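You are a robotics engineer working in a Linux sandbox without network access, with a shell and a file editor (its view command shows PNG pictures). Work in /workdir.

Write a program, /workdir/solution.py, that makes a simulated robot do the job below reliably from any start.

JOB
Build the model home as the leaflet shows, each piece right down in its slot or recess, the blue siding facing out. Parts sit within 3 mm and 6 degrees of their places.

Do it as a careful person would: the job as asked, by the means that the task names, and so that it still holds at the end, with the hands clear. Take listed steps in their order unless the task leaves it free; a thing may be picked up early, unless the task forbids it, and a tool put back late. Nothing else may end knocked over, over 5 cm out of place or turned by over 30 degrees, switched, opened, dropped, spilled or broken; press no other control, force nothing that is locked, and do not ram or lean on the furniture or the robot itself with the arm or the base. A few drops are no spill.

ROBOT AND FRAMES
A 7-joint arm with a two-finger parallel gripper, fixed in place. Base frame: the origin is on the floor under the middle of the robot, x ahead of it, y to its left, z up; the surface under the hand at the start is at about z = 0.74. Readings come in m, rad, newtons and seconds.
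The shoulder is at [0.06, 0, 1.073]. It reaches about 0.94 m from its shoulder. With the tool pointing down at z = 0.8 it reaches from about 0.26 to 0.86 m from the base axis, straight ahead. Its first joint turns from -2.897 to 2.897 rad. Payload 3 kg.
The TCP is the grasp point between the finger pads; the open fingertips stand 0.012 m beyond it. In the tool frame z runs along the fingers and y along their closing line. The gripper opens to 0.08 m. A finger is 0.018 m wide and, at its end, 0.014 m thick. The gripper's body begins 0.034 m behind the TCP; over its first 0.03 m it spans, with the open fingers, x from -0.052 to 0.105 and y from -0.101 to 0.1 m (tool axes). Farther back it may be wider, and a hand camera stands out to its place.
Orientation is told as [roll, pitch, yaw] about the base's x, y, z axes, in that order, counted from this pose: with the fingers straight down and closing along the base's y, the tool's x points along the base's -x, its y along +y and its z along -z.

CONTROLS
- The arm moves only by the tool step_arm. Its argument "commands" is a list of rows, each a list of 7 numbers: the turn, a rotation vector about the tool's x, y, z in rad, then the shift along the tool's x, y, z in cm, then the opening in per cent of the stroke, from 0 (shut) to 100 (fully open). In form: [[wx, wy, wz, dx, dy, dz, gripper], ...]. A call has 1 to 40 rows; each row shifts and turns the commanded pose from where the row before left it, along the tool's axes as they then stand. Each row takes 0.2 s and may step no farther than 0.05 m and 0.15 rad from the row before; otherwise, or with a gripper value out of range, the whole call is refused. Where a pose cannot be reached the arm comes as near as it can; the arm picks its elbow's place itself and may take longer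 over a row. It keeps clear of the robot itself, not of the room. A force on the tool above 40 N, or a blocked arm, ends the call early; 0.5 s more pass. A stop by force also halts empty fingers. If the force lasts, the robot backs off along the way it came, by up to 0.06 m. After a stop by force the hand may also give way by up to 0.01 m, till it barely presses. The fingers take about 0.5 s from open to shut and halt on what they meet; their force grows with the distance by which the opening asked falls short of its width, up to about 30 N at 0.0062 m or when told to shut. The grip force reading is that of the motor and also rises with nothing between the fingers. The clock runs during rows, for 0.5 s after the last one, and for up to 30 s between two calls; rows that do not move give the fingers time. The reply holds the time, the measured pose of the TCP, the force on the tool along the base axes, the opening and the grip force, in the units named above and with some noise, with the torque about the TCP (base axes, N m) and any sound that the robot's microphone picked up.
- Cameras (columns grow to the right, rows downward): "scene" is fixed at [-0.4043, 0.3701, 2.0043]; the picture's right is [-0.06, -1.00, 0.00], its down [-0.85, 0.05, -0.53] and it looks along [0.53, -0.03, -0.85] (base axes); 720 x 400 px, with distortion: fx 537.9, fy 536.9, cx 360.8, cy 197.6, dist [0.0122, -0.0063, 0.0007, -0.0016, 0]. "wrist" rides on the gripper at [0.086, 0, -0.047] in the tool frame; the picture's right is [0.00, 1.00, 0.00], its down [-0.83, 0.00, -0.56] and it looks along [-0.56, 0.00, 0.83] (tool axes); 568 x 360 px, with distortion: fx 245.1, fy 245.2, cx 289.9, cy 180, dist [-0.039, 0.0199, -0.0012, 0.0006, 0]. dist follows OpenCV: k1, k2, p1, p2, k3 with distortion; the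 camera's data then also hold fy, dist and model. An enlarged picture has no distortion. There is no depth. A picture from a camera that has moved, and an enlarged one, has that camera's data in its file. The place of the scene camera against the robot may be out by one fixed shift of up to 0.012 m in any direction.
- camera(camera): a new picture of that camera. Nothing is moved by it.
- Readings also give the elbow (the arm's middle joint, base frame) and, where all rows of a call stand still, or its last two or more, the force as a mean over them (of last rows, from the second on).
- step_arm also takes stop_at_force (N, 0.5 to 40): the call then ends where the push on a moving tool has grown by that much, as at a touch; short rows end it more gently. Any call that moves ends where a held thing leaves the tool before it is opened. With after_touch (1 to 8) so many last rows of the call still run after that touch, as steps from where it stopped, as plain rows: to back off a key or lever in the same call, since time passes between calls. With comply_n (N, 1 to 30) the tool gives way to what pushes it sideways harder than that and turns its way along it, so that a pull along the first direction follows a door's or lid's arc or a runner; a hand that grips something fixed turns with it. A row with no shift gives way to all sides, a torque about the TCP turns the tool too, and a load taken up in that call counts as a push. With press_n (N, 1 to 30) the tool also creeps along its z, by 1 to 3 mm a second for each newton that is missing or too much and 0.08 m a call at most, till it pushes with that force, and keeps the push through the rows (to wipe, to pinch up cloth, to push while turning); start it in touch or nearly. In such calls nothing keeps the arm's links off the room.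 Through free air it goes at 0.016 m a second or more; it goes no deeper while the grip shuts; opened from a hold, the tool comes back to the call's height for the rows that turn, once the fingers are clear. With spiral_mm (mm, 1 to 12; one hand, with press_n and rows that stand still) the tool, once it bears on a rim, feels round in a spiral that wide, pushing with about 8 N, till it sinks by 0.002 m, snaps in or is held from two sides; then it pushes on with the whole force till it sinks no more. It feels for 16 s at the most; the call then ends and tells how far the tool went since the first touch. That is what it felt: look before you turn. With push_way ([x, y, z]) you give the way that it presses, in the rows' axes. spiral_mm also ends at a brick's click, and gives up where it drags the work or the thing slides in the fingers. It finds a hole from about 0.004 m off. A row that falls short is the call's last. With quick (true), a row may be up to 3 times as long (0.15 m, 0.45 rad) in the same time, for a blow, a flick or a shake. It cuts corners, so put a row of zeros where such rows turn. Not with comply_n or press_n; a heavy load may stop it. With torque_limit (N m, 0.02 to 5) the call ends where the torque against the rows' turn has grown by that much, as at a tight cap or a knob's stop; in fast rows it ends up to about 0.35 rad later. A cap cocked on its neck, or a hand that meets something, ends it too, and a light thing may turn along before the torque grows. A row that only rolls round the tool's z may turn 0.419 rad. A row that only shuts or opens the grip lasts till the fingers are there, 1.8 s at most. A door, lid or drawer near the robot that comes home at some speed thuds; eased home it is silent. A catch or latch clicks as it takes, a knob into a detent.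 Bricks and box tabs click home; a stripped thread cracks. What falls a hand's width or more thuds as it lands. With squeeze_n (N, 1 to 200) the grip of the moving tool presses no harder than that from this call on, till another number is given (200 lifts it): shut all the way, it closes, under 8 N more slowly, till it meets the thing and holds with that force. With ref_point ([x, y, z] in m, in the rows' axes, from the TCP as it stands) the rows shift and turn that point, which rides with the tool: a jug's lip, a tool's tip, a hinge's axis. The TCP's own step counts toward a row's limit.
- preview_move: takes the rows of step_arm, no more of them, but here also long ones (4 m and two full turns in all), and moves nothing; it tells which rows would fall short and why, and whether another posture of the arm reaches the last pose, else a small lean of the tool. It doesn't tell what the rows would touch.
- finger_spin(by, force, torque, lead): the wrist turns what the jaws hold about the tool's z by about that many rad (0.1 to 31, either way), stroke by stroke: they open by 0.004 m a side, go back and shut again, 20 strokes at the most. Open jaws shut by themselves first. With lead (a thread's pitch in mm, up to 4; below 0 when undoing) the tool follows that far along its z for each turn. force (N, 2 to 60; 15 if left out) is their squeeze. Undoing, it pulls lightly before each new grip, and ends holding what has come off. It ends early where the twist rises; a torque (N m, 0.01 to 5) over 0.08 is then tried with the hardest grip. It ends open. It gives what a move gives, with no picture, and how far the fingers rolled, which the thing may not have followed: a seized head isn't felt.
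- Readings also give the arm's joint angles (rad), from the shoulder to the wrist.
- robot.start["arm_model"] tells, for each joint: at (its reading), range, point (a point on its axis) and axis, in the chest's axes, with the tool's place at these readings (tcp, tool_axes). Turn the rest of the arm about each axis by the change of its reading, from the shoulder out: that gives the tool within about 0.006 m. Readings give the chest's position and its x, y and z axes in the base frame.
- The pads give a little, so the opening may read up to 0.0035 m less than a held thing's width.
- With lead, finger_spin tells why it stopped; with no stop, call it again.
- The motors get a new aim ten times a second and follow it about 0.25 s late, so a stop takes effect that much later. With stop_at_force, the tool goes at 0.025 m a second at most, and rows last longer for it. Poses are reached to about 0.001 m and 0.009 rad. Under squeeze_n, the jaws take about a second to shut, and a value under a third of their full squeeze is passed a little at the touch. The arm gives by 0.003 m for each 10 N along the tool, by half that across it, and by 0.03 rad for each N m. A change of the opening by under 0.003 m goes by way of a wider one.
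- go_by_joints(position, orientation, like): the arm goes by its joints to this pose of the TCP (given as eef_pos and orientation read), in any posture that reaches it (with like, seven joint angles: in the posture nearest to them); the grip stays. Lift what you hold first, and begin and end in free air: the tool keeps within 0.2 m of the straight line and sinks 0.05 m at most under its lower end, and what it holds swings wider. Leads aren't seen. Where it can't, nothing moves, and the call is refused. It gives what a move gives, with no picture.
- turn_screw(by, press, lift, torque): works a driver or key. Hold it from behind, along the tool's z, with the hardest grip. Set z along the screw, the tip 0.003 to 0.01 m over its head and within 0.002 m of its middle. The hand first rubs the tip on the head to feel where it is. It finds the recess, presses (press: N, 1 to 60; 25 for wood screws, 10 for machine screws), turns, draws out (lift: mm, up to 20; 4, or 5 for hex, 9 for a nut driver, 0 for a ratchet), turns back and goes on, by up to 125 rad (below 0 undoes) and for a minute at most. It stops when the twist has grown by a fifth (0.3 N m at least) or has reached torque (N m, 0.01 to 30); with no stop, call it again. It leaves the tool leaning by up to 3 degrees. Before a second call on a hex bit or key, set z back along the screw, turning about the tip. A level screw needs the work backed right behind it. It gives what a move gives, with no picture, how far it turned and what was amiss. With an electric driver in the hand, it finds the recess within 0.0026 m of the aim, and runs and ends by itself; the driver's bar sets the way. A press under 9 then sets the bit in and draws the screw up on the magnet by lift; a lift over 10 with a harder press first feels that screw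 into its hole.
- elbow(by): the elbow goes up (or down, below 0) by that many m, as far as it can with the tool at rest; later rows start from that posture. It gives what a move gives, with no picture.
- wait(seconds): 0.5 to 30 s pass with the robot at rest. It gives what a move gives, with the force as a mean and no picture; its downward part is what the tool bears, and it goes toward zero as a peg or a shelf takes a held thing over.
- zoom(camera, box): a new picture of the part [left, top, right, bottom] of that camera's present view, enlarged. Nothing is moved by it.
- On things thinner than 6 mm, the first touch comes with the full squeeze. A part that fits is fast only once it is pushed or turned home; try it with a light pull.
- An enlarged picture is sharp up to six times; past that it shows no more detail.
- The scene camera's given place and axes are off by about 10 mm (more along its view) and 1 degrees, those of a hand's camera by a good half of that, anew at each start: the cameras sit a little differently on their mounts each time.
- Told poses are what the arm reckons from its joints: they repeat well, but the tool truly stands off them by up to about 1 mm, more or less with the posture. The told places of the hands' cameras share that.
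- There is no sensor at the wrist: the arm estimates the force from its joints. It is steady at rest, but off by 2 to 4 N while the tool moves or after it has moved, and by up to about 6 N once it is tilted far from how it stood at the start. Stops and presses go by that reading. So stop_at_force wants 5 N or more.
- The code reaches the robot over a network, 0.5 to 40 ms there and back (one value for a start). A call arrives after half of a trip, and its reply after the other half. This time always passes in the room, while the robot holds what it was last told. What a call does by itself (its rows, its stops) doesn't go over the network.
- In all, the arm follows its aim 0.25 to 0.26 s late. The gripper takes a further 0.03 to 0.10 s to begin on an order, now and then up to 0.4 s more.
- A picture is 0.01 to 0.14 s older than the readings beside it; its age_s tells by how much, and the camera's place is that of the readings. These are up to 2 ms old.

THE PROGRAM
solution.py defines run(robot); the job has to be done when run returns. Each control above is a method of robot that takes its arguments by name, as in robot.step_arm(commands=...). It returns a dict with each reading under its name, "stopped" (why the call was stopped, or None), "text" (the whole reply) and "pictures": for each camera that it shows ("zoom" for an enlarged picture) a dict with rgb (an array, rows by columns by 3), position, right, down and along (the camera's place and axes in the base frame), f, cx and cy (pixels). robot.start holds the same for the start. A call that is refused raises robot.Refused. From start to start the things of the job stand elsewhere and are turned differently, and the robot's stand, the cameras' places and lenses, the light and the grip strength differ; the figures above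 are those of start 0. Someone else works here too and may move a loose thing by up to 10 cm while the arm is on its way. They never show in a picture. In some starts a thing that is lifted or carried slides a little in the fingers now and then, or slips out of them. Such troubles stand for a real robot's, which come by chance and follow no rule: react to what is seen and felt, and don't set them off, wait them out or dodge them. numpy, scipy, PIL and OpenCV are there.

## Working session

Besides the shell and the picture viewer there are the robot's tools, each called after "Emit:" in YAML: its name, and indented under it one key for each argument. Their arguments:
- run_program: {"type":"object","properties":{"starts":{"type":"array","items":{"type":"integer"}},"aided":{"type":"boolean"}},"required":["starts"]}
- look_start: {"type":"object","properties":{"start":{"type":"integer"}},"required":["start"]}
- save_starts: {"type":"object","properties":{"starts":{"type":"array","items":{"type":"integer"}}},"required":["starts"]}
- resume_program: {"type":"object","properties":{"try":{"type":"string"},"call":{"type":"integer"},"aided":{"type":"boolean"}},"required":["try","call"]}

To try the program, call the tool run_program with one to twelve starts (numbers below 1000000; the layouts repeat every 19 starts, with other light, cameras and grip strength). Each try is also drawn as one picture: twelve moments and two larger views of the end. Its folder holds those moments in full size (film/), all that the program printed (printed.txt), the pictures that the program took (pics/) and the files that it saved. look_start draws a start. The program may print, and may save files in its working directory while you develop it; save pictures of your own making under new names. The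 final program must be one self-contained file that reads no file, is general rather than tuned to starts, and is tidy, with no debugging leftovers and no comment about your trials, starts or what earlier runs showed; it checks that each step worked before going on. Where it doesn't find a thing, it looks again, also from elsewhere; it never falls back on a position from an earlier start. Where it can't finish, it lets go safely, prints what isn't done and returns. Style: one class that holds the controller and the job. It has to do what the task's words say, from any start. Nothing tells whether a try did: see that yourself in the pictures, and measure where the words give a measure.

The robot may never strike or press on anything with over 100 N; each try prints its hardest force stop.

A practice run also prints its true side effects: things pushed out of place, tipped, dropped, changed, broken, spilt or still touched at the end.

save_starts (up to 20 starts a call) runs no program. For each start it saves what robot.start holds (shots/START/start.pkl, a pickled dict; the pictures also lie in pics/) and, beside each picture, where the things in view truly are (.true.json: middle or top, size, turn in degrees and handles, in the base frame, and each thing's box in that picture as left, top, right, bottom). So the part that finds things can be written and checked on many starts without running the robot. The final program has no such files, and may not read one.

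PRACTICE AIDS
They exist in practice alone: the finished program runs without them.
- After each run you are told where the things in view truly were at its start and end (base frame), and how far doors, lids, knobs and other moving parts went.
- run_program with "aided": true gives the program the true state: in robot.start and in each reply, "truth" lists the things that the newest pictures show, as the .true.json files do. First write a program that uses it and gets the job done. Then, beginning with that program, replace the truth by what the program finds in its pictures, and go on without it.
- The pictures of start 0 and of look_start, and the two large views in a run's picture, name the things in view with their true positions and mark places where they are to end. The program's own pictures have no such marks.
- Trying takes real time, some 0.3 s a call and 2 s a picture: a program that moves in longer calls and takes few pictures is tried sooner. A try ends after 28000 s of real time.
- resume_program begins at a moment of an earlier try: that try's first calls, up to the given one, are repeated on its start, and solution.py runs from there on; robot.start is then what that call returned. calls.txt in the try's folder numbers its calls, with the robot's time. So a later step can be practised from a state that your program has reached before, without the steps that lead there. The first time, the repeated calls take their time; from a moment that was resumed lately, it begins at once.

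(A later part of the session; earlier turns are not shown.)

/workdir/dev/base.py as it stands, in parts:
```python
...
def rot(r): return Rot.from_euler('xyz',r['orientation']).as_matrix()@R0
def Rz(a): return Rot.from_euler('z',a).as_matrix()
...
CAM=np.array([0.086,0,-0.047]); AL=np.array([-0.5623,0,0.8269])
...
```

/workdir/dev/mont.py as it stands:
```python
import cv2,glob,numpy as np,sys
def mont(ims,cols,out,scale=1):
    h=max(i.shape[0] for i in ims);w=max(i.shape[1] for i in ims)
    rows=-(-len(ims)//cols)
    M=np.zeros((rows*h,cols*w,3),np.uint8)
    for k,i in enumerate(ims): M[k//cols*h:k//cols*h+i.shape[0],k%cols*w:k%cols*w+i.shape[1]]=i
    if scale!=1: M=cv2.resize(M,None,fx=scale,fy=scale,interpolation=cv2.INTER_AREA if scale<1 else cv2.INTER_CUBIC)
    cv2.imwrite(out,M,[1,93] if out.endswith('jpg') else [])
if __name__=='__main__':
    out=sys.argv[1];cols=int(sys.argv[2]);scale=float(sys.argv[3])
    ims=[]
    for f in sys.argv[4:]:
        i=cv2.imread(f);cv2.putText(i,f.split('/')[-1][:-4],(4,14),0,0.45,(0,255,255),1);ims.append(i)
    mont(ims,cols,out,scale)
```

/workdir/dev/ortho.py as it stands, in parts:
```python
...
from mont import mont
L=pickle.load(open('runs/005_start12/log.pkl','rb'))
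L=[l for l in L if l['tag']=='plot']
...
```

View /workdir/dev/a.jpg

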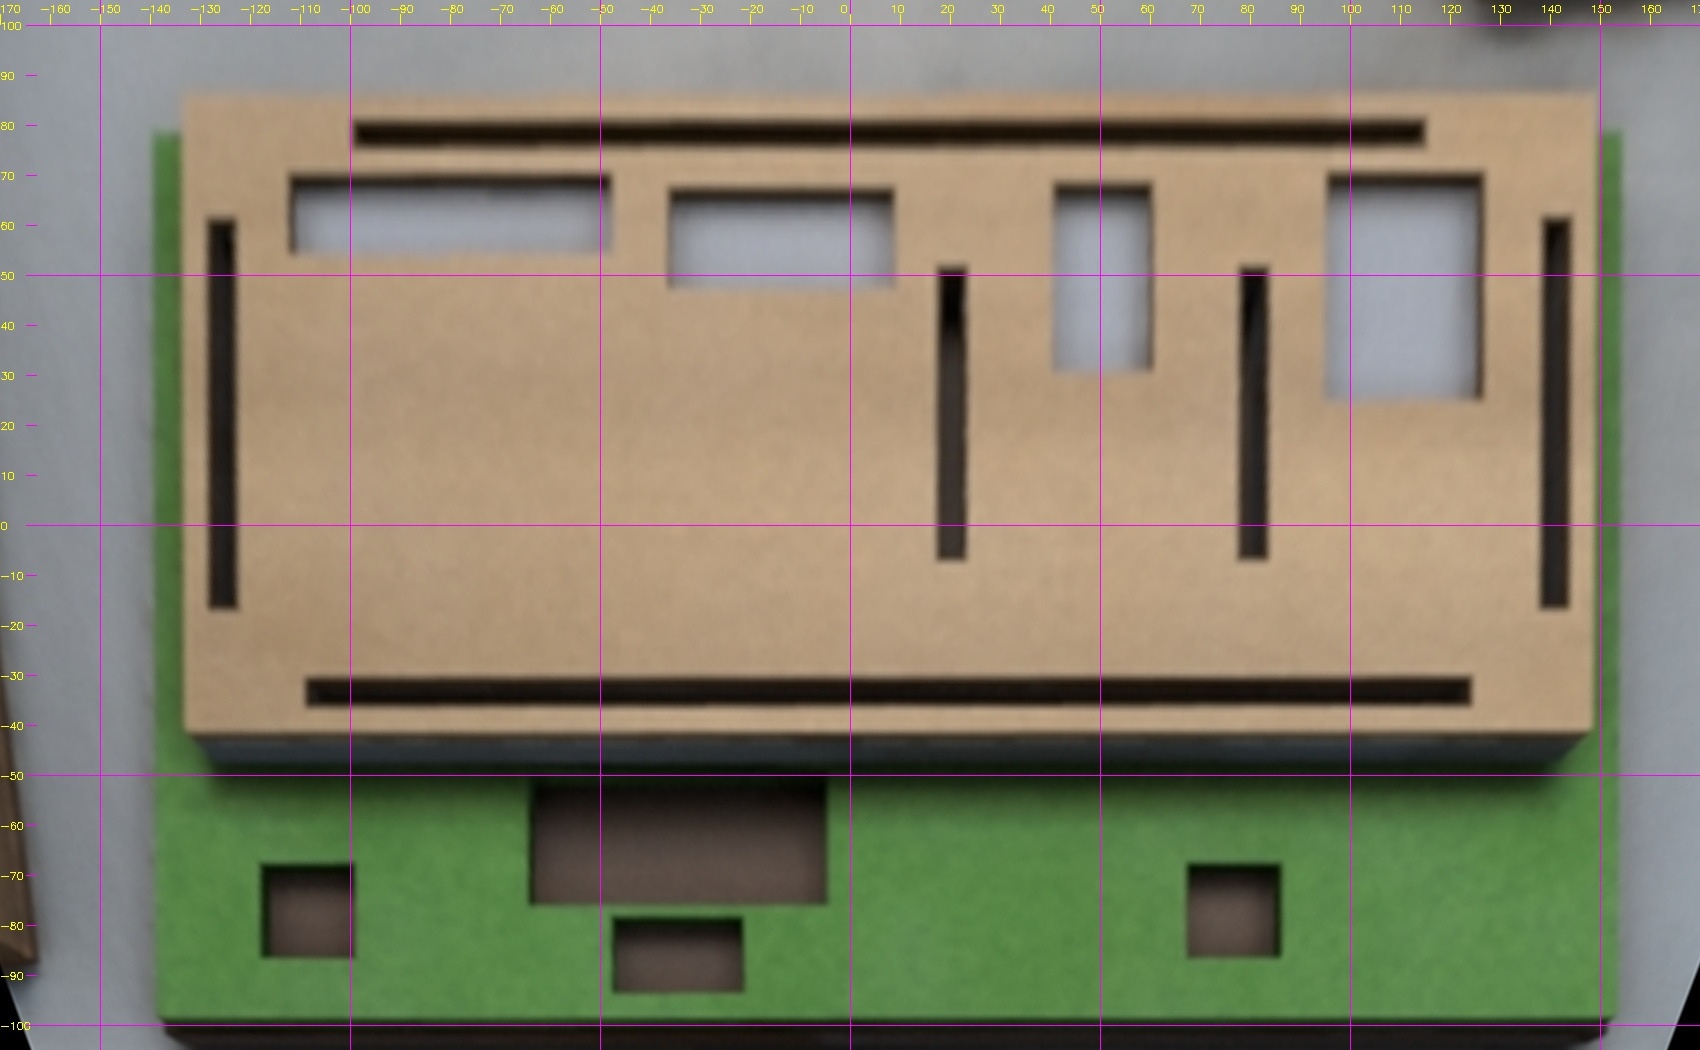

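```bash
cd /workdir; python3 -c "
import pickle,sys,cv2,numpy as np
sys.path.insert(0,'/workdir/dev')
from base import *
np.set_printoptions(suppress=True,linewidth=200)
L=pickle.load(open('runs/006_start12/log.pkl','rb'))
for l in L[:40]:
    R=rot(l['r']);c=l['pic']
    Rc=np.array([c['right'],c['down'],c['along']]).T
    M=np.array([[0,1,0],[-0.8269,0,-0.5623],AL]).T
    print(l['r']['eef_pos'],l['r']['orientation'],np.round(1000*(c['position']-l['r']['eef_pos']-R@CAM),2),np.round(1000*Rot.from_matrix(R.T@Rc@M.T).as_rotvec(),2))
"
```

```text
[0.1221, 0.6382, 0.919] [0.002, 0.0, -0.613] [ 1.1  0.2 -0.1] [-0.71 -0.75 -0.12]
[0.1221, 0.6382, 0.919] [0.002, 0.0, -0.613] [ 1.1  0.1 -0.1] [-0.8  -0.72 -0.15]
[0.1221, 0.6382, 0.919] [0.002, 0.0, -0.613] [ 1.1  0.1 -0.1] [-0.8  -0.72 -0.15]
[0.1221, 0.6382, 0.919] [0.002, 0.0, -0.613] [ 1.2  0.1 -0.1] [-0.9  -0.73 -0.26]
[0.1221, 0.6382, 0.919] [0.002, 0.0, -0.613] [ 1.2  0.1 -0.1] [-0.9  -0.73 -0.26]
[0.221, 0.5693, 1.0095] [-0.005, 0.002, -0.611] [ 0.83  0.12 -0.17] [-0.41 -0.41  0.09]
[0.221, 0.5693, 1.0095] [-0.005, 0.002, -0.611] [ 0.83  0.12 -0.27] [-0.41 -0.49  0.01]
[0.221, 0.5693, 1.0095] [-0.005, 0.002, -0.611] [ 0.83  0.12 -0.27] [-0.33 -0.55  0.04]
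[0.221, 0.5693, 1.0095] [-0.005, 0.002, -0.611] [ 0.83  0.12 -0.27] [-0.33 -0.55  0.04]
[0.221, 0.5693, 1.0095] [-0.005, 0.002, -0.611] [ 0.73  0.12 -0.27] [-0.2  -0.68 -0.05]
[0.2115, 0.5049, 0.9961] [0.0, 0.0, 0.962] [ 0.88  0.35 -0.1 ] [ 0.72 -0.69 -0.66]
[0.2115, 0.5049, 0.9961] [0.0, 0.0, 0.962] [ 0.88  0.35 -0.1 ] [ 0.76 -0.72 -0.6 ]
[0.2115, 0.5049, 0.9961] [0.0, 0.0, 0.962] [ 0.88  0.35 -0.1 ] [ 0.72 -0.73 -0.55]
[0.2698, 0.5342, 1.0081] [-0.004, 0.002, 2.531] [ 0.72  0.11 -0.07] [ 0.59 -1.12 -0.17]
[0.2698, 0.5342, 1.0081] [-0.004, 0.002, 2.531] [ 0.72  0.11 -0.07] [ 0.57 -1.14 -0.11]
[0.2698, 0.5342, 1.0081] [-0.004, 0.002, 2.531] [ 0.72  0.01 -0.07] [ 0.6  -1.11  0.04]
[0.3676, 0.4657, 0.9195] [-0.002, 0.0, 2.531] [ 0.29  0.19 -0.2 ] [-0.1 -0.7 -0.5]
[0.3676, 0.4657, 0.9195] [-0.002, 0.0, 2.531] [ 0.29  0.19 -0.2 ] [-0.1 -0.7 -0.5]
[0.3676, 0.4657, 0.9195] [-0.002, 0.0, 2.531] [ 0.29  0.19 -0.2 ] [-0.1  -0.66 -0.5 ]
[0.4917, 0.3319, 0.9708] [-0.002, -0.003, -2.707] [ 0.93 -0.18 -0.04] [-0.33  0.12 -0.37]
[0.4833, 0.2679, 0.9699] [0.0, 0.0, 2.41] [ 0.61  0.15 -0.1 ] [ 0.29  0.1  -0.59]
[0.384, 0.245, 0.9552] [0.0, 0.0, 0.839] [ 0.97  0.18 -0.6 ] [ 0.48 -1.67 -0.34]
[0.3967, 0.3463, 0.9701] [-0.004, -0.002, -0.731] [1.17 0.08 0.07] [-0.98  1.33  0.14]
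[0.5241, 0.1265, 0.8797] [-0.002, 0.005, -1.457] [ 0.75 -0.22 -0.23] [-1.26  0.24 -0.99]
[0.5548, 0.0615, 0.9001] [-0.003, 0.0, -0.351] [ 0.91 -0.    0.1 ] [ 0.65 -0.03 -1.35]
[0.4784, 0.0447, 0.8804] [0.0, -0.004, 0.454] [ 0.96  0.2  -0.16] [-0.82 -0.17 -0.12]
[0.542, 0.0285, 0.8801] [0.0, 0.002, 1.848] [ 0.59  0.13 -0.47] [ 0.63 -0.65 -0.78]
[0.6875, -0.0206, 0.8805] [-0.002, -0.005, -1.726] [ 0.48 -0.18 -0.07] [-0.77  0.42 -1.12]
[0.7011, -0.0937, 0.8954] [0.002, -0.002, -0.62] [ 0.82 -0.15  0.07] [-0.12  0.31 -1.37]
[0.6219, -0.0866, 0.8804] [-0.002, 0.0, 0.178] [ 1.16  0.13 -0.1 ] [ 0.09 -0.43 -0.85]
[0.6793, -0.1199, 0.8799] [-0.002, 0.0, 1.571] [ 0.78  0.4  -0.1 ] [-0.33 -0.58 -0.6 ]
[0.3296, 0.2323, 0.8818] [-0.007, 0.004, -1.049] [0.89 0.04 0.16] [-0.18  0.57 -0.2 ]
[0.3857, 0.1843, 0.893] [0.005, 0.0, 0.047] [ 1.09 -0.02 -0.1 ] [-1.21 -0.83 -1.3 ]
[0.3215, 0.1398, 0.88] [-0.005, 0.004, 0.855] [ 0.99  0.1  -0.24] [-0.52 -1.58 -1.37]
[0.3858, 0.1494, 0.8797] [-0.002, -0.002, 2.252] [0.56 0.24 0.07] [-0.08 -0.67 -0.5 ]
[0.4327, 0.1177, 0.8799] [0.0, -0.002, -1.438] [ 1.1  -0.14 -0.23] [-0.76  0.65  0.58]
[0.4666, 0.0524, 0.8973] [0.002, 0.0, -0.342] [ 0.95 -0.15 -0.1 ] [-0.49  0.52 -0.94]
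[0.3895, 0.0356, 0.8801] [0.0, 0.004, 0.457] [ 1.11  0.06 -0.14] [ 0.49 -1.35 -1.39]
[0.4532, 0.0201, 0.8798] [0.0, 0.0, 1.862] [0.71 0.18 0.1 ] [ 0.33 -1.23 -0.14]
[0.6402, 0.3694, 0.8809] [0.002, -0.002, -1.117] [1.03 0.06 0.07] [-0.97 -0.52  0.35]
```

```bash
cd /workdir; cat > dev/geo.py <<'EOF'
"dev: parametric edge fitting used to measure the kit"
import pickle,sys,cv2,numpy as np
from scipy.spatial.transform import Rotation as Rot
from scipy.optimize import least_squares
from scipy.ndimage import gaussian_filter1d
sys.path.insert(0,'/workdir/dev')
from base import rot,Rz,CAM,AL
from mont import mont
np.set_printoptions(suppress=True,linewidth=200,precision=3)
def T(R=np.eye(3),p=(0,0,0)):
    M=np.eye(4);M[:3,:3]=R;M[:3,3]=p;return M
def tw(v): return T(Rot.from_rotvec(v[3:6]).as_matrix(),v[:3])
def ap(M,X): return X@M[:3,:3].T+M[:3,3]
def told(c):
    R=Rot.from_matrix(np.array([c['right'],c['down'],c['along']]).T).as_matrix()
    return T(R,1000*c['position'])
def pr(c,C,X):
    Y=(X-C[:3,3])@C[:3,:3]
    return np.stack([c['cx']+c['f']*Y[...,0]/Y[...,2],c['cy']+c['f']*Y[...,1]/Y[...,2]],-1)
def loft(a,b,col):
    a=np.array(a,float);b=np.array(b,float);n=len(a);mid=(a.mean(0)+b.mean(0))/2
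    tri=[a[:3],b[:3]]+[np.array([a[i],a[(i+1)%n],b[i]]) for i in range(n)]
    N=np.array([np.cross(t[1]-t[0],t[2]-t[0]) for t in tri]);N/=np.linalg.norm(N,axis=1)[:,None]
    P=np.array([t[0] for t in tri]);N*=np.sign(((P-mid)*N).sum(1))[:,None]
    E=[];F=[]
    for i in range(n):
        j=(i+1)%n
        E+=[(a[i],a[j]),(b[i],b[j]),(a[j],b[j])];F+=[(0,2+i),(1,2+i),(2+i,2+j)]
    return dict(N=N,d=(N*P).sum(1),E=np.array(E),F=np.array(F),col=col)
def box(x0,x1,y0,y1,z0,z1,col):
    r=[(x0,y0),(x1,y0),(x1,y1),(x0,y1)]
    return loft([(*q,z0) for q in r],[(*q,z1) for q in r],col)
def cone(r0,z0,r1,z1,col,n=24):
    a=np.arange(n)*2*np.pi/n
    return loft(np.c_[r0*np.cos(a),r0*np.sin(a),z0+0*a],np.c_[r1*np.cos(a),r1*np.sin(a),z1+0*a],col)
def cast(S,o,D):
    best=np.full(len(D),np.inf);col=np.full(len(D),'',object);nor=np.zeros((len(D),3))
    for s in S:
        den=D@s['N'].T;t=(s['d']-s['N']@o)/np.where(abs(den)<1e-12,1e-12,den)
        tin=np.where(den<0,t,-np.inf);k=tin.argmax(1);a=tin.max(1);b=np.where(den>=0,t,np.inf).min(1)
        h=(a<b)&(a>0)&(a<best-1e-7);best[h]=a[h];col[h]=s['col'];nor[h]=s['N'][k[h]]
    return best,col,nor
def visible(S,c,C,step=6,occ=()):
    "C camera in model frame; returns (solid,edge,t) of visible samples"
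    o=C[:3,3];out=[]
    for si,s in enumerate(S):
        front=(s['N']@o-s['d'])>0
        for ei,(e,f) in enumerate(zip(s['E'],s['F'])):
            if not front[f].any() or (front[f].all() and s['N'][f[0]]@s['N'][f[1]]>0.9): continue
            L=np.linalg.norm(np.diff(pr(c,C,e),axis=0));n=int(max(1,min(L/step,200)))
            out+=[(si,ei,(k+.5)/n) for k in range(n)]
    out=np.array(out);X,Dr=points(S,out)
    uv=pr(c,C,X);n=normals(c,C,X,Dr)
    H,W=c['rgb'].shape[:2]
    ok=(uv[:,0]>6)&(uv[:,0]<W-7)&(uv[:,1]>6)&(uv[:,1]<H-7)&(cast(list(S)+list(occ),o,X-o)[0]>0.998)
    res=[]
    for sg in(-1,1):
        q=uv+sg*0.7*n;D=np.c_[(q[:,0]-c['cx'])/c['f'],(q[:,1]-c['cy'])/c['f'],np.ones(len(q))]@C[:3,:3].T
        res.append(cast(S,o,D))
    ok&=(res[0][1]!=res[1][1])|((res[0][2]*res[1][2]).sum(1)<0.93)|(abs(np.nan_to_num(res[0][0],posinf=1e4)-np.nan_to_num(res[1][0],posinf=1e4))>3)
    return out[ok]
def points(S,idx):
    off=np.cumsum([0]+[len(s['E']) for s in S]);E=np.concatenate([s['E'] for s in S])[off[idx[:,0].astype(int)]+idx[:,1].astype(int)]
    return E[:,0]+(E[:,1]-E[:,0])*idx[:,2:3],E[:,1]-E[:,0]
def normals(c,C,X,D):
    t=pr(c,C,X+1e-3*D)-pr(c,C,X);t/=np.linalg.norm(t,axis=1)[:,None]+1e-12
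    return np.c_[-t[:,1],t[:,0]]
def measure(c,uv,n,reach):
    if 'img' not in c: c['img']=np.float32(c['rgb'])
    s=np.arange(-reach-3,reach+3.01,0.5);t=np.c_[n[:,1],-n[:,0]]
    prof=0
    for k in(-2,-1,0,1,2):
        q=np.float32(uv[:,None]+s[None,:,None]*n[:,None]+k*t[:,None])
        prof=prof+cv2.remap(c['img'],q[...,0],q[...,1],cv2.INTER_LINEAR,borderMode=cv2.BORDER_REPLICATE)/5
    g=np.linalg.norm(gaussian_filter1d(prof,1.5,axis=1,order=1),axis=2)*2
    pk=np.zeros_like(g,bool);pk[:,1:-1]=(g[:,1:-1]>=g[:,:-2])&(g[:,1:-1]>g[:,2:]);pk&=abs(s)<=reach
    sc=np.where(pk,np.sqrt(g)*np.exp(-0.5*(s/(0.6*reach))**2),0);k=np.clip(sc.argmax(1),1,len(s)-2);i=np.arange(len(g))
    a,b,d=g[i,k-1],g[i,k],g[i,k+1]
    off=s[k]+0.5*np.clip(0.5*(a-d)/np.minimum(a-2*b+d,-1e-6),-1,1)
    return off,np.where(sc.max(1)>0,b,0)
def draw(c,uv,tg=None,scale=1):
    im=cv2.resize(c['rgb'][:,:,::-1],None,fx=scale,fy=scale,interpolation=cv2.INTER_CUBIC)
    for q in uv: cv2.circle(im,tuple(int(v) for v in ((q+.5)*scale-.5)*16),12,(255,0,255),-1,cv2.LINE_AA,4)
    return im
EOF
cat > dev/fitplot.py <<'EOF'
from geo import *
L=[l for f in('runs/005_start12','runs/006_start12') for l in pickle.load(open(f+'/log.pkl','rb')) if l['tag']=='plot']
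top=dict(floor=(-133.5,149,-41.3,86.5),back=(-99.3,115,75.6,81),front=(-109,124.3,-36.2,-30.4),endl=(-128.6,-122.7,-16.6,61.3),endr=(138.2,144.2,-16.6,61.6),
 p1=(17.3,23.3,-7,51.8),p2=(77.7,83.7,-7,51.8),counter=(-112.3,-47.6,54.3,70.3),sofa=(-36.5,9,47.3,67.6),tub=(40.6,60.7,30.8,68.6),bed=(95.3,126.8,25,70.7))
low=dict(lawn=(-139,153.7,-98.5,78.7),porch=(-64.2,-4.5,-76,-49),steps=(-47.6,-21.2,-93.5,-78.2),t1=(-118,-99,-86.5,-67.6),t2=(67.3,86.3,-86.5,-67.6))
G={}
for k,r in top.items(): G[k]=[(r[0]-7.7)*1.05,(r[1]-7.7)*1.05,(r[2]-22.6)*1.05+26,(r[3]-22.6)*1.05+26]
for k,r in low.items(): G[k]=[(r[0]-7.4)*1.093,(r[1]-7.4)*1.093,(r[2]+9.9)*1.093,(r[3]+9.9)*1.093]
names=list(G);g0=np.array([G[k] for k in names])
def unpack(x): return tw(x[:6]*[1,1,1,1e-3,1e-3,1e-3]),T(Rz(x[9]*1e-3+np.radians(-42)),[440+x[6],307+x[7],740+x[8]]),x[10],x[11:].reshape(-1,4)+g0
def edges(g,zl):
    E=[]
    for k,(a,b,c,d) in zip(names,g):
        z=28 if k in top else 12+zl
        q=[(a,c,z),(b,c,z),(b,d,z),(a,d,z)];E+=[(q[i],q[(i+1)%4]) for i in range(4)]
    return [dict(E=np.array(E,float))]
x=np.zeros(11+g0.size)
# coarse start: the camera correction that explains the first rectified picture
c=L[0]['pic'];P0=unpack(x)[1]
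src=np.array([[(r[i],r[j],28) for i in(0,1) for j in(2,3)] for r in top.values()],float).reshape(-1,3)
dst=np.array([[(G[k][i],G[k][j],28) for i in(0,1) for j in(2,3)] for k in top],float).reshape(-1,3)
u0=pr(c,told(c),ap(P0,src))
x[:6]=least_squares(lambda v:np.r_[(pr(c,told(c)@tw(v*[1,1,1,1e-3,1e-3,1e-3]),ap(P0,dst))-u0).ravel(),v/[5,5,5,10,10,10]],np.zeros(6)).x
print(x[:6])
for it,reach in enumerate([12,12,9,7,5,4,3,2.5,2.5,2.5]):
    M,P,zl,g=unpack(x);S=edges(g,zl);obs=[]
    idx=np.array([(0,e,(k+.5)/n) for e,q in enumerate(S[0]['E']) for n in[int(np.clip(np.linalg.norm(q[1]-q[0])/5,2,25))] for k in range(n)]);idx[:,2]=.1+.8*idx[:,2]
    X,D=points(S,idx)
    for l in L:
        c=l['pic'];C=np.linalg.inv(P)@told(c)@M;uv=pr(c,C,X);n=normals(c,C,X,D)
        ok=(uv>8).all(1)&(uv<[560,349]).all(1)&(cast([box(*g[0]+[-1,1,-1,1],0,27.9,'w')],C[:3,3],X-C[:3,3])[0]>0.999)
        off,st=measure(c,uv,n,reach*c['f']/450);ok&=st>4
        obs.append((c,told(c),ok,uv+n*off[:,None],n))
    free=np.ones(len(x),bool)
    if it<3: free[10:]=False
    def res(v,split=False):
        y=x.copy();y[free]=v;M,P,zl,g=unpack(y);X=ap(P,points(edges(g,zl),idx)[0])
        r=[((pr(c,C@M,X[ok])-q[ok])*n[ok]).sum(1) for c,C,ok,q,n in obs]
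        if split: return r
        return np.concatenate(r+[y[11:]*0.05,(g[names.index('lawn')]-[-160,160,-97,97])[[0,1]].sum()[None]*50,(g[names.index('lawn')][[2,3]].sum())[None]*50,y[8:9]*.5])
    s=least_squares(res,x[free],loss='cauchy',f_scale=reach/5,max_nfev=8);x[free]=s.x
    print(it,x[:11],np.median(abs(s.fun)))
print([round(float(np.median(abs(r))),2) for r in res(x,True)])
M,P,zl,g=unpack(x)
for k,r in zip(names,g): print(k,'centre %.2f %.2f size %.2f %.2f'%((r[0]+r[1])/2,(r[2]+r[3])/2,r[1]-r[0],r[3]-r[2]),r)
print('lawn z',12+zl)
pickle.dump((M,P),open('dev/cal12.pkl','wb'))
X=ap(P,points(edges(g,zl),idx)[0])
mont([draw(c,pr(c,C@M,X[ok]),scale=1.5) for c,C,ok,q,n in [obs[i] for i in(1,9,14,18)]],2,'dev/a.jpg')
EOF
cd /workdir; time PYTHONPATH=dev python3 dev/fitplot.py
```

```text
Traceback (most recent call last):
  File "/workdir/dev/fitplot.py", line 1, in <module>
    from geo import *
  File "/workdir/dev/geo.py", line 2, in <module>
    import pickle,sys,cv2,numpy as np
ModuleNotFoundError: No module named 'cv2'

real	0m0.056s
user	0m0.045s
sys	0m0.007s
```

View /workdir/dev/a.jpg

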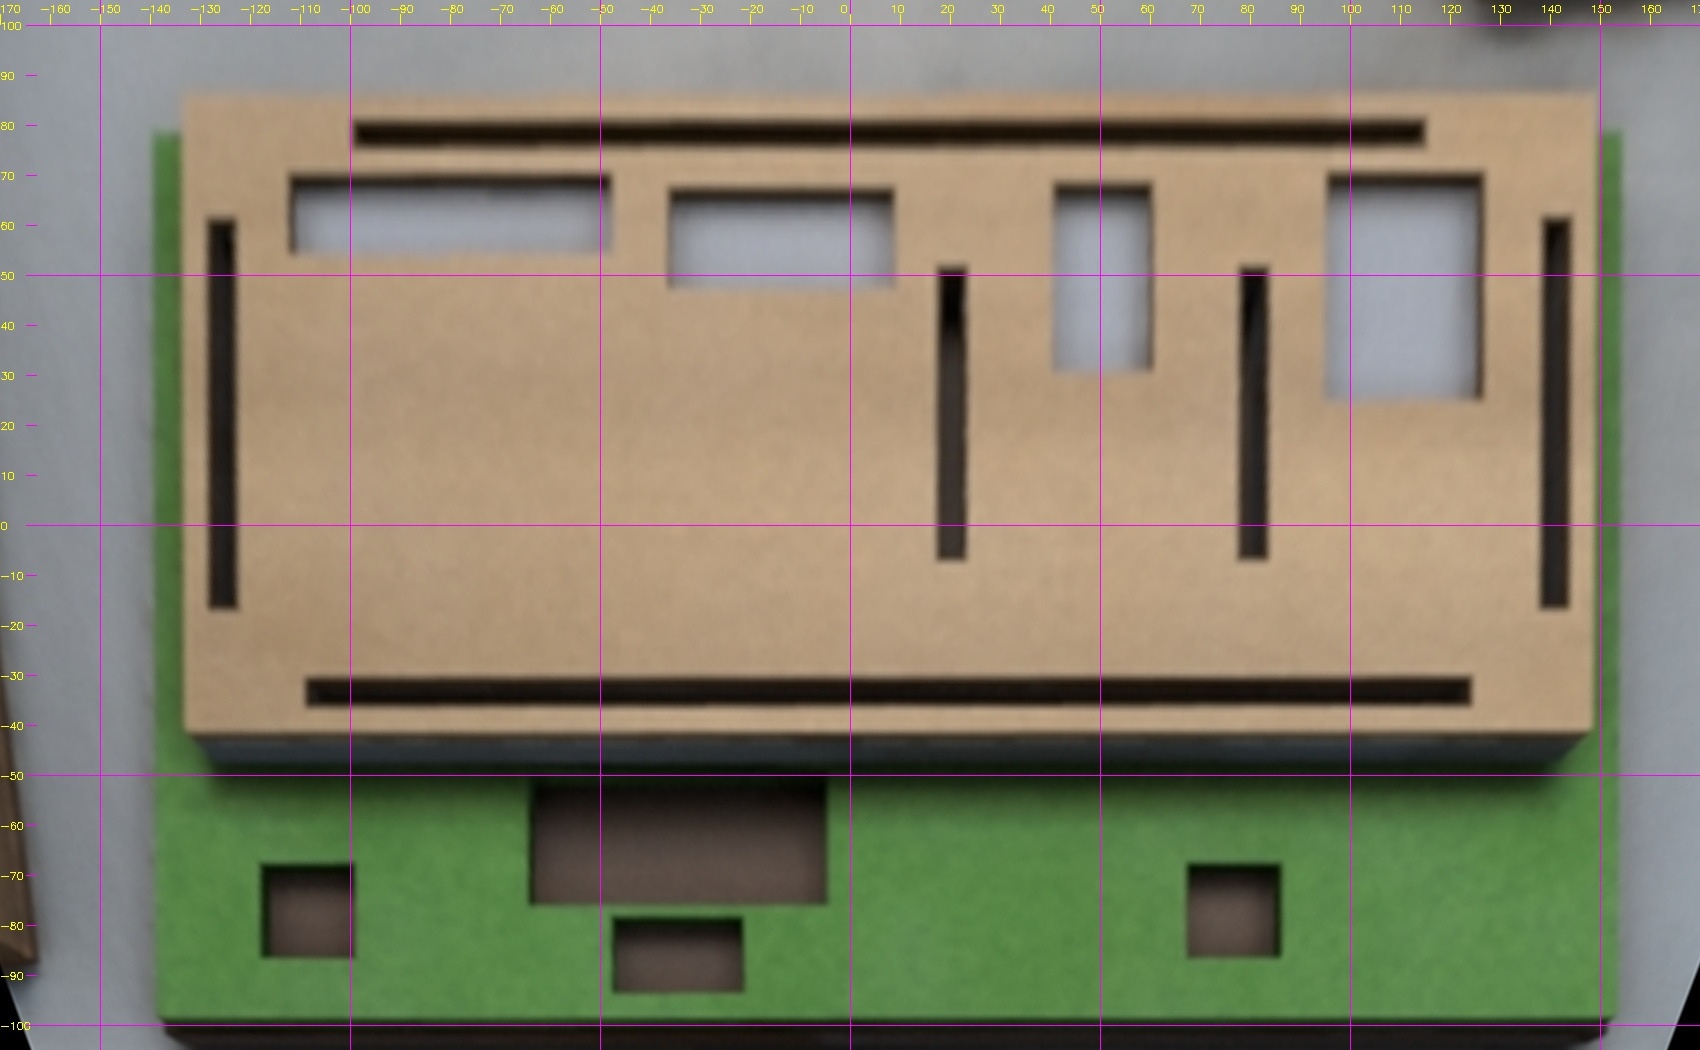

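```bash
cd /workdir; export OMP_NUM_THREADS=1; time python3 dev/fitplot.py
```

```text
[  7.613   1.2   -13.988  -0.595   1.423  -0.041]
0 [  6.028  12.898 -27.858   4.609   3.21   -4.688   0.685  -0.808  16.97    4.775   0.   ] 0.773564685994817
1 [  5.769  54.817 -89.565   4.266   4.212  -8.08    0.71   -0.907  91.608   8.049   0.   ] 0.7359099803536802
2 [  5.803  51.097 -83.803   5.161   4.072  -7.774   0.776  -0.876  84.494   8.135   0.   ] 0.6809064463698113
3 [  5.131  52.183 -80.409   7.39    5.498  -5.725   0.973  -0.544  85.625   7.569   3.498] 0.3038434324958465
4 [  5.709  21.49  -33.797   8.86    3.539  -4.128   0.718   1.719  30.357   5.351   3.651] 0.20103174974512483
5 [  5.703  22.234 -34.859   9.058   3.575  -4.162   1.705  -0.901  31.563   5.389   3.669] 0.19515813569053375
6 [  5.726  21.833 -34.241   9.09    3.492  -4.142   1.269  -0.543  30.831   5.362   3.653] 0.19166608811090327
7 [  5.71   21.885 -34.31    9.102   3.542  -4.138   1.295  -0.515  30.915   5.307   3.663] 0.18953440949308012
8 [  5.711  21.886 -34.311   9.103   3.538  -4.143   1.257  -0.472  30.916   5.302   3.662] 0.18837093434298652
9 [  5.711  21.886 -34.311   9.103   3.538  -4.143   1.257  -0.472  30.916   5.303   3.662] 0.18927321161480465
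[0.16, 0.18, 0.17, 0.26, 0.17, 0.17, 0.13, 0.14, 0.21, 0.15, 0.19, 0.21, 0.13, 0.16, 0.13, 0.12, 0.21, 0.22, 0.26, 0.38, 0.3, 0.2, 0.18, 0.31]
floor centre -0.02 24.88 size 291.23 130.63 [-145.631  145.6    -40.432   90.195]
back centre -0.03 82.23 size 221.01 5.94 [-110.54   110.474   79.261   85.204]
front centre -0.04 -32.18 size 241.06 6.03 [-120.57   120.486  -35.194  -29.163]
endl centre -137.54 24.94 size 6.13 80.47 [-140.61  -134.476  -15.293   65.178]
endr centre 137.46 25.04 size 6.17 80.43 [134.377 140.548 -15.179  65.249]
p1 centre 12.97 24.99 size 6.22 60.33 [ 9.857 16.077 -5.174 55.159]
p2 centre 75.22 25.02 size 6.21 60.34 [72.114 78.323 -5.147 55.188]
counter centre -90.38 66.12 size 67.05 16.86 [-123.903  -56.851   57.696   74.553]
sofa centre -22.17 61.11 size 47.16 20.84 [-45.75    1.407  50.695  71.531]
tub centre 44.12 53.08 size 21.11 38.85 [33.564 54.672 33.657 72.509]
bed centre 106.32 51.05 size 33.07 46.90 [ 89.78  122.851  27.602  74.503]
lawn centre 0.00 0.00 size 317.21 191.41 [-158.605  158.605  -95.703   95.703]
porch centre -45.25 -55.83 size 64.84 30.72 [-77.67  -12.833 -71.195 -40.472]
steps centre -45.31 -82.02 size 28.72 16.51 [-59.673 -30.95  -90.27  -73.764]
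t1 centre -125.54 -72.38 size 20.56 20.66 [-135.816 -115.261  -82.707  -62.05 ]
t2 centre 75.26 -72.42 size 20.77 20.59 [ 64.871  85.639 -82.716 -62.127]
lawn z 15.661649670497265
real	0m7.650s
user	0m6.776s
sys	0m0.510s
```

```bash
cd /workdir; export OMP_NUM_THREADS=1; sed -i 's/y\[8:9\]\*.5\]/y[8:9]*300,((g[4,0]+g[4,1]-g[3,0]-g[3,1])\/2-274)[None]*300]/; s/loss=.cauchy.,f_scale=reach\/5,max_nfev=8/loss="soft_l1",f_scale=reach\/8,max_nfev=12/' dev/fitplot.py; python3 dev/fitplot.py | tail -19
cat > dev/fitparts.py <<'EOF'
from geo import *
L=pickle.load(open('runs/006_start12/log.pkl','rb'))
M,_=pickle.load(open('dev/cal12.pkl','rb'))
TR=L[0]['truth']
def counter(a): return [box(-a[0],a[0],-a[1],a[1],0,a[2],'white'),box(-a[0],a[0],-a[1],a[1],a[2],a[3],'brown'),box(-a[0],a[0],a[4],a[1],a[3],a[5],'brown'),box(-a[6],a[6],a[7],a[8],a[3],a[3]+.2,'steel')]
def sofa(a): return [box(-a[0],a[0],-a[1],a[1],0,a[2],'o'),box(-a[0],a[0],a[3],a[1],a[2],a[4],'o'),box(-a[0],-a[5],-a[1],a[3],a[2],a[6],'o'),box(a[5],a[0],-a[1],a[3],a[2],a[6],'o')]
def tub(a): return [box(-a[0],-a[3],-a[1],a[1],0,a[2],'w'),box(a[3],a[0],-a[1],a[1],0,a[2],'w'),box(-a[3],a[3],-a[1],-a[4],0,a[2],'w'),box(-a[3],a[3],a[4],a[1],0,a[2],'w'),box(-a[3],a[3],-a[4],a[4],0,a[5],'b')]
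def bed(a): return [box(-a[0],a[0],-a[1],a[1],0,a[2],'t'),box(-a[0],a[0],a[3],a[1],a[2],a[4],'b'),box(a[5],a[6],a[7],a[8],a[2],a[9],'w'),box(-a[6],-a[5],a[7],a[8],a[2],a[9],'w')]
def porch(a): return [box(-a[0],a[0],-a[1],a[1],0,a[2],'o'),box(a[3],a[4],-a[5],a[5],a[2],a[6],'w'),box(-a[4],-a[3],-a[5],a[5],a[2],a[6],'w')]
def steps(a): return [box(-a[0],a[0],-a[1],a[1],0,a[2],'o'),box(-a[0],a[0],a[3],a[1],a[2],a[4],'o')]
def tree(a): return [cone(a[0],0,a[0],a[1],'r'),cone(a[2],a[3],a[4],a[5],'g'),cone(a[4],a[5],a[6],a[7],'g'),cone(a[6],a[7],a[8],a[9],'g')]
def roof(a):
    r=[(-a[1],a[2]),(a[1],a[2]),(0,a[3])]
    return [loft([(-a[0],*q) for q in r],[(a[0],*q) for q in r],'s'),box(-a[4],a[4],-a[5],a[5],a[3]-3,a[6],'d')]
PARTS={'kitchen counter':(counter,[33,8,20,22,5.5,32,8,-6,5]),'sofa':(sofa,[23,10,14,4,24,18,19]),'bathtub':(tub,[10,19,19,7,16,10]),'bed':(bed,[16,23,14,20,26,2,14,11,19,17]),
'porch':(porch,[32,14,18,29,32,14,36]),'steps':(steps,[14,8,10,0,16]),'tree':(tree,[10,20,7,22,10.5,29,8,44,2,58]),'roof':(roof,[69,68,5,31,45,5,45])}
ims=[]
for name in sys.argv[1:] or PARTS:
    fn,a0=PARTS[name];V=[l['pic'] for l in L if l['tag']=='model '+name][:4]
    t=[t for t in TR if t['name']=='model '+name][0]
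    x=np.r_[1000*np.array(t['centre'][:2])+[1,-.3],np.radians(t['yaw'])*50,a0].astype(float);x0=x.copy()
    pose=lambda x:T(Rz(x[2]/50),[x[0],x[1],740])
    for it,reach in enumerate([12,10,8,8,6,5,4,3,3]):
        S=fn(x[3:]);obs=[]
        for c in V:
            C=np.linalg.inv(pose(x))@told(c)@M;idx=visible(S,c,C);X,D=points(S,idx);uv=pr(c,C,X);n=normals(c,C,X,D)
            off,st=measure(c,uv,n,reach);ok=st>1.5
            obs.append((c,told(c)@M,idx[ok],(uv+n*off[:,None])[ok],n[ok]))
        k=3 if it<2 else len(x)
        def res(v):
            y=np.r_[v,x[k:]];S=fn(y[3:])
            return np.concatenate([((pr(c,C,ap(pose(y),points(S,idx)[0]))-q)*n).sum(1) for c,C,idx,q,n in obs]+[(y-x0)*.2])
        s=least_squares(res,x[:k],loss='soft_l1',f_scale=reach/8,max_nfev=10);x[:k]=s.x
    print(name,t['centre'],t['yaw'],x[:2],np.degrees(x[2]/50),np.round(x[3:],2),np.median(abs(s.fun)))
    S=fn(x[3:])
    for c,C,idx,q,n in obs: ims.append(draw(c,pr(c,C,ap(pose(x),points(S,idx)[0])))[:,90:478])
mont(ims[:16],4,'dev/a.jpg');mont(ims[16:] or ims,4,'dev/b.jpg')
EOF
python3 dev/fitparts.py
```

```text
9 [ 6.15   4.376 -8.087  8.974  2.11  -3.511  1.212 -0.51   0.     4.297  3.611] 0.2371431352445047
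[0.18, 0.33, 0.28, 0.25, 0.13, 0.14, 0.27, 0.24, 0.23, 0.21, 0.26, 0.17, 0.19, 0.29, 0.23, 0.23, 0.25, 0.41, 0.36, 0.37, 0.27, 0.2, 0.2, 0.26]
floor centre -0.02 24.94 size 290.64 130.33 [-145.334  145.303  -40.23    90.105]
back centre -0.04 82.14 size 220.56 5.94 [-110.318  110.243   79.176   85.114]
front centre -0.07 -31.98 size 240.53 5.98 [-120.331  120.2    -34.976  -28.992]
endl centre -137.11 25.01 size 6.16 80.22 [-140.187 -134.031  -15.095   65.121]
endr centre 137.05 25.07 size 6.14 80.24 [133.978 140.119 -15.049  65.191]
p1 centre 12.93 25.06 size 6.18 60.20 [ 9.841 16.019 -5.042 55.156]
p2 centre 75.05 25.05 size 6.17 60.18 [71.97  78.137 -5.038 55.146]
counter centre -90.21 66.08 size 66.92 16.81 [-123.664  -56.748   57.676   74.49 ]
sofa centre -22.13 61.08 size 47.07 20.81 [-45.665   1.404  50.677  71.486]
tub centre 44.03 53.07 size 21.06 38.78 [33.505 54.563 33.678 72.461]
bed centre 106.10 51.05 size 33.01 46.81 [ 89.596 122.605  27.644  74.459]
lawn centre 0.00 0.00 size 316.63 190.91 [-158.315  158.315  -95.457   95.457]
porch centre -45.19 -56.57 size 64.65 28.79 [-77.509 -12.862 -70.962 -42.169]
steps centre -45.24 -81.77 size 28.62 16.46 [-59.556 -30.931 -90.007 -73.543]
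t1 centre -125.31 -72.16 size 20.49 20.60 [-135.549 -115.062  -82.453  -61.857]
t2 centre 75.07 -72.21 size 20.71 20.57 [ 64.721  85.428 -82.497 -61.931]
lawn z 15.611440467375683
kitchen counter [0.53, 0.07, 0.756] 85.0 [530.967  69.985] 85.04327256891199 [32.88  8.24 21.24 24.14  5.73 32.    9.16 -8.75  3.58] 0.5215207528065713
sofa [0.679, -0.077, 0.752] -146.0 [680.232 -76.905] -146.2705795863087 [22.69  9.86 13.55  4.07 23.63 18.33 18.8 ] 0.5603975247581758
bathtub [0.359, 0.183, 0.749] -41.0 [360.103 183.002] -40.90913487883187 [10.06 19.07 19.43  6.91 15.91 12.09] 0.4036150583816386
bed [0.441, 0.061, 0.753] -143.0 [442.345  60.623] -142.95915581614676 [15.64 22.86 16.36 20.03 26.39  2.52 13.53 11.16 18.75 19.2 ] 0.5494722517572291
porch [0.666, 0.318, 0.758] 150.0 [667.492 317.837] 150.11266743190055 [31.85 13.76 18.3  29.06 32.08 14.01 36.17] 0.5875641800049657
steps [0.629, 0.064, 0.748] -173.0 [630.181  63.997] -172.8513133032236 [14.02  7.96 10.76  0.04 15.84] 0.35431838502763374
tree [0.527, -0.015, 0.769] -91.0 [528.475 -14.665] -92.20820068675768 [ 9.94 19.99  8.13 25.97 10.73 29.67  8.14 43.6   2.03 58.25] 0.4028918806682645
roof [0.817, 0.218, 0.763] -29.0 [817.995 217.019] -28.811416004028747 [69.15 68.2   8.96 34.07 49.92  5.57 44.72] 0.2841176244737565
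```

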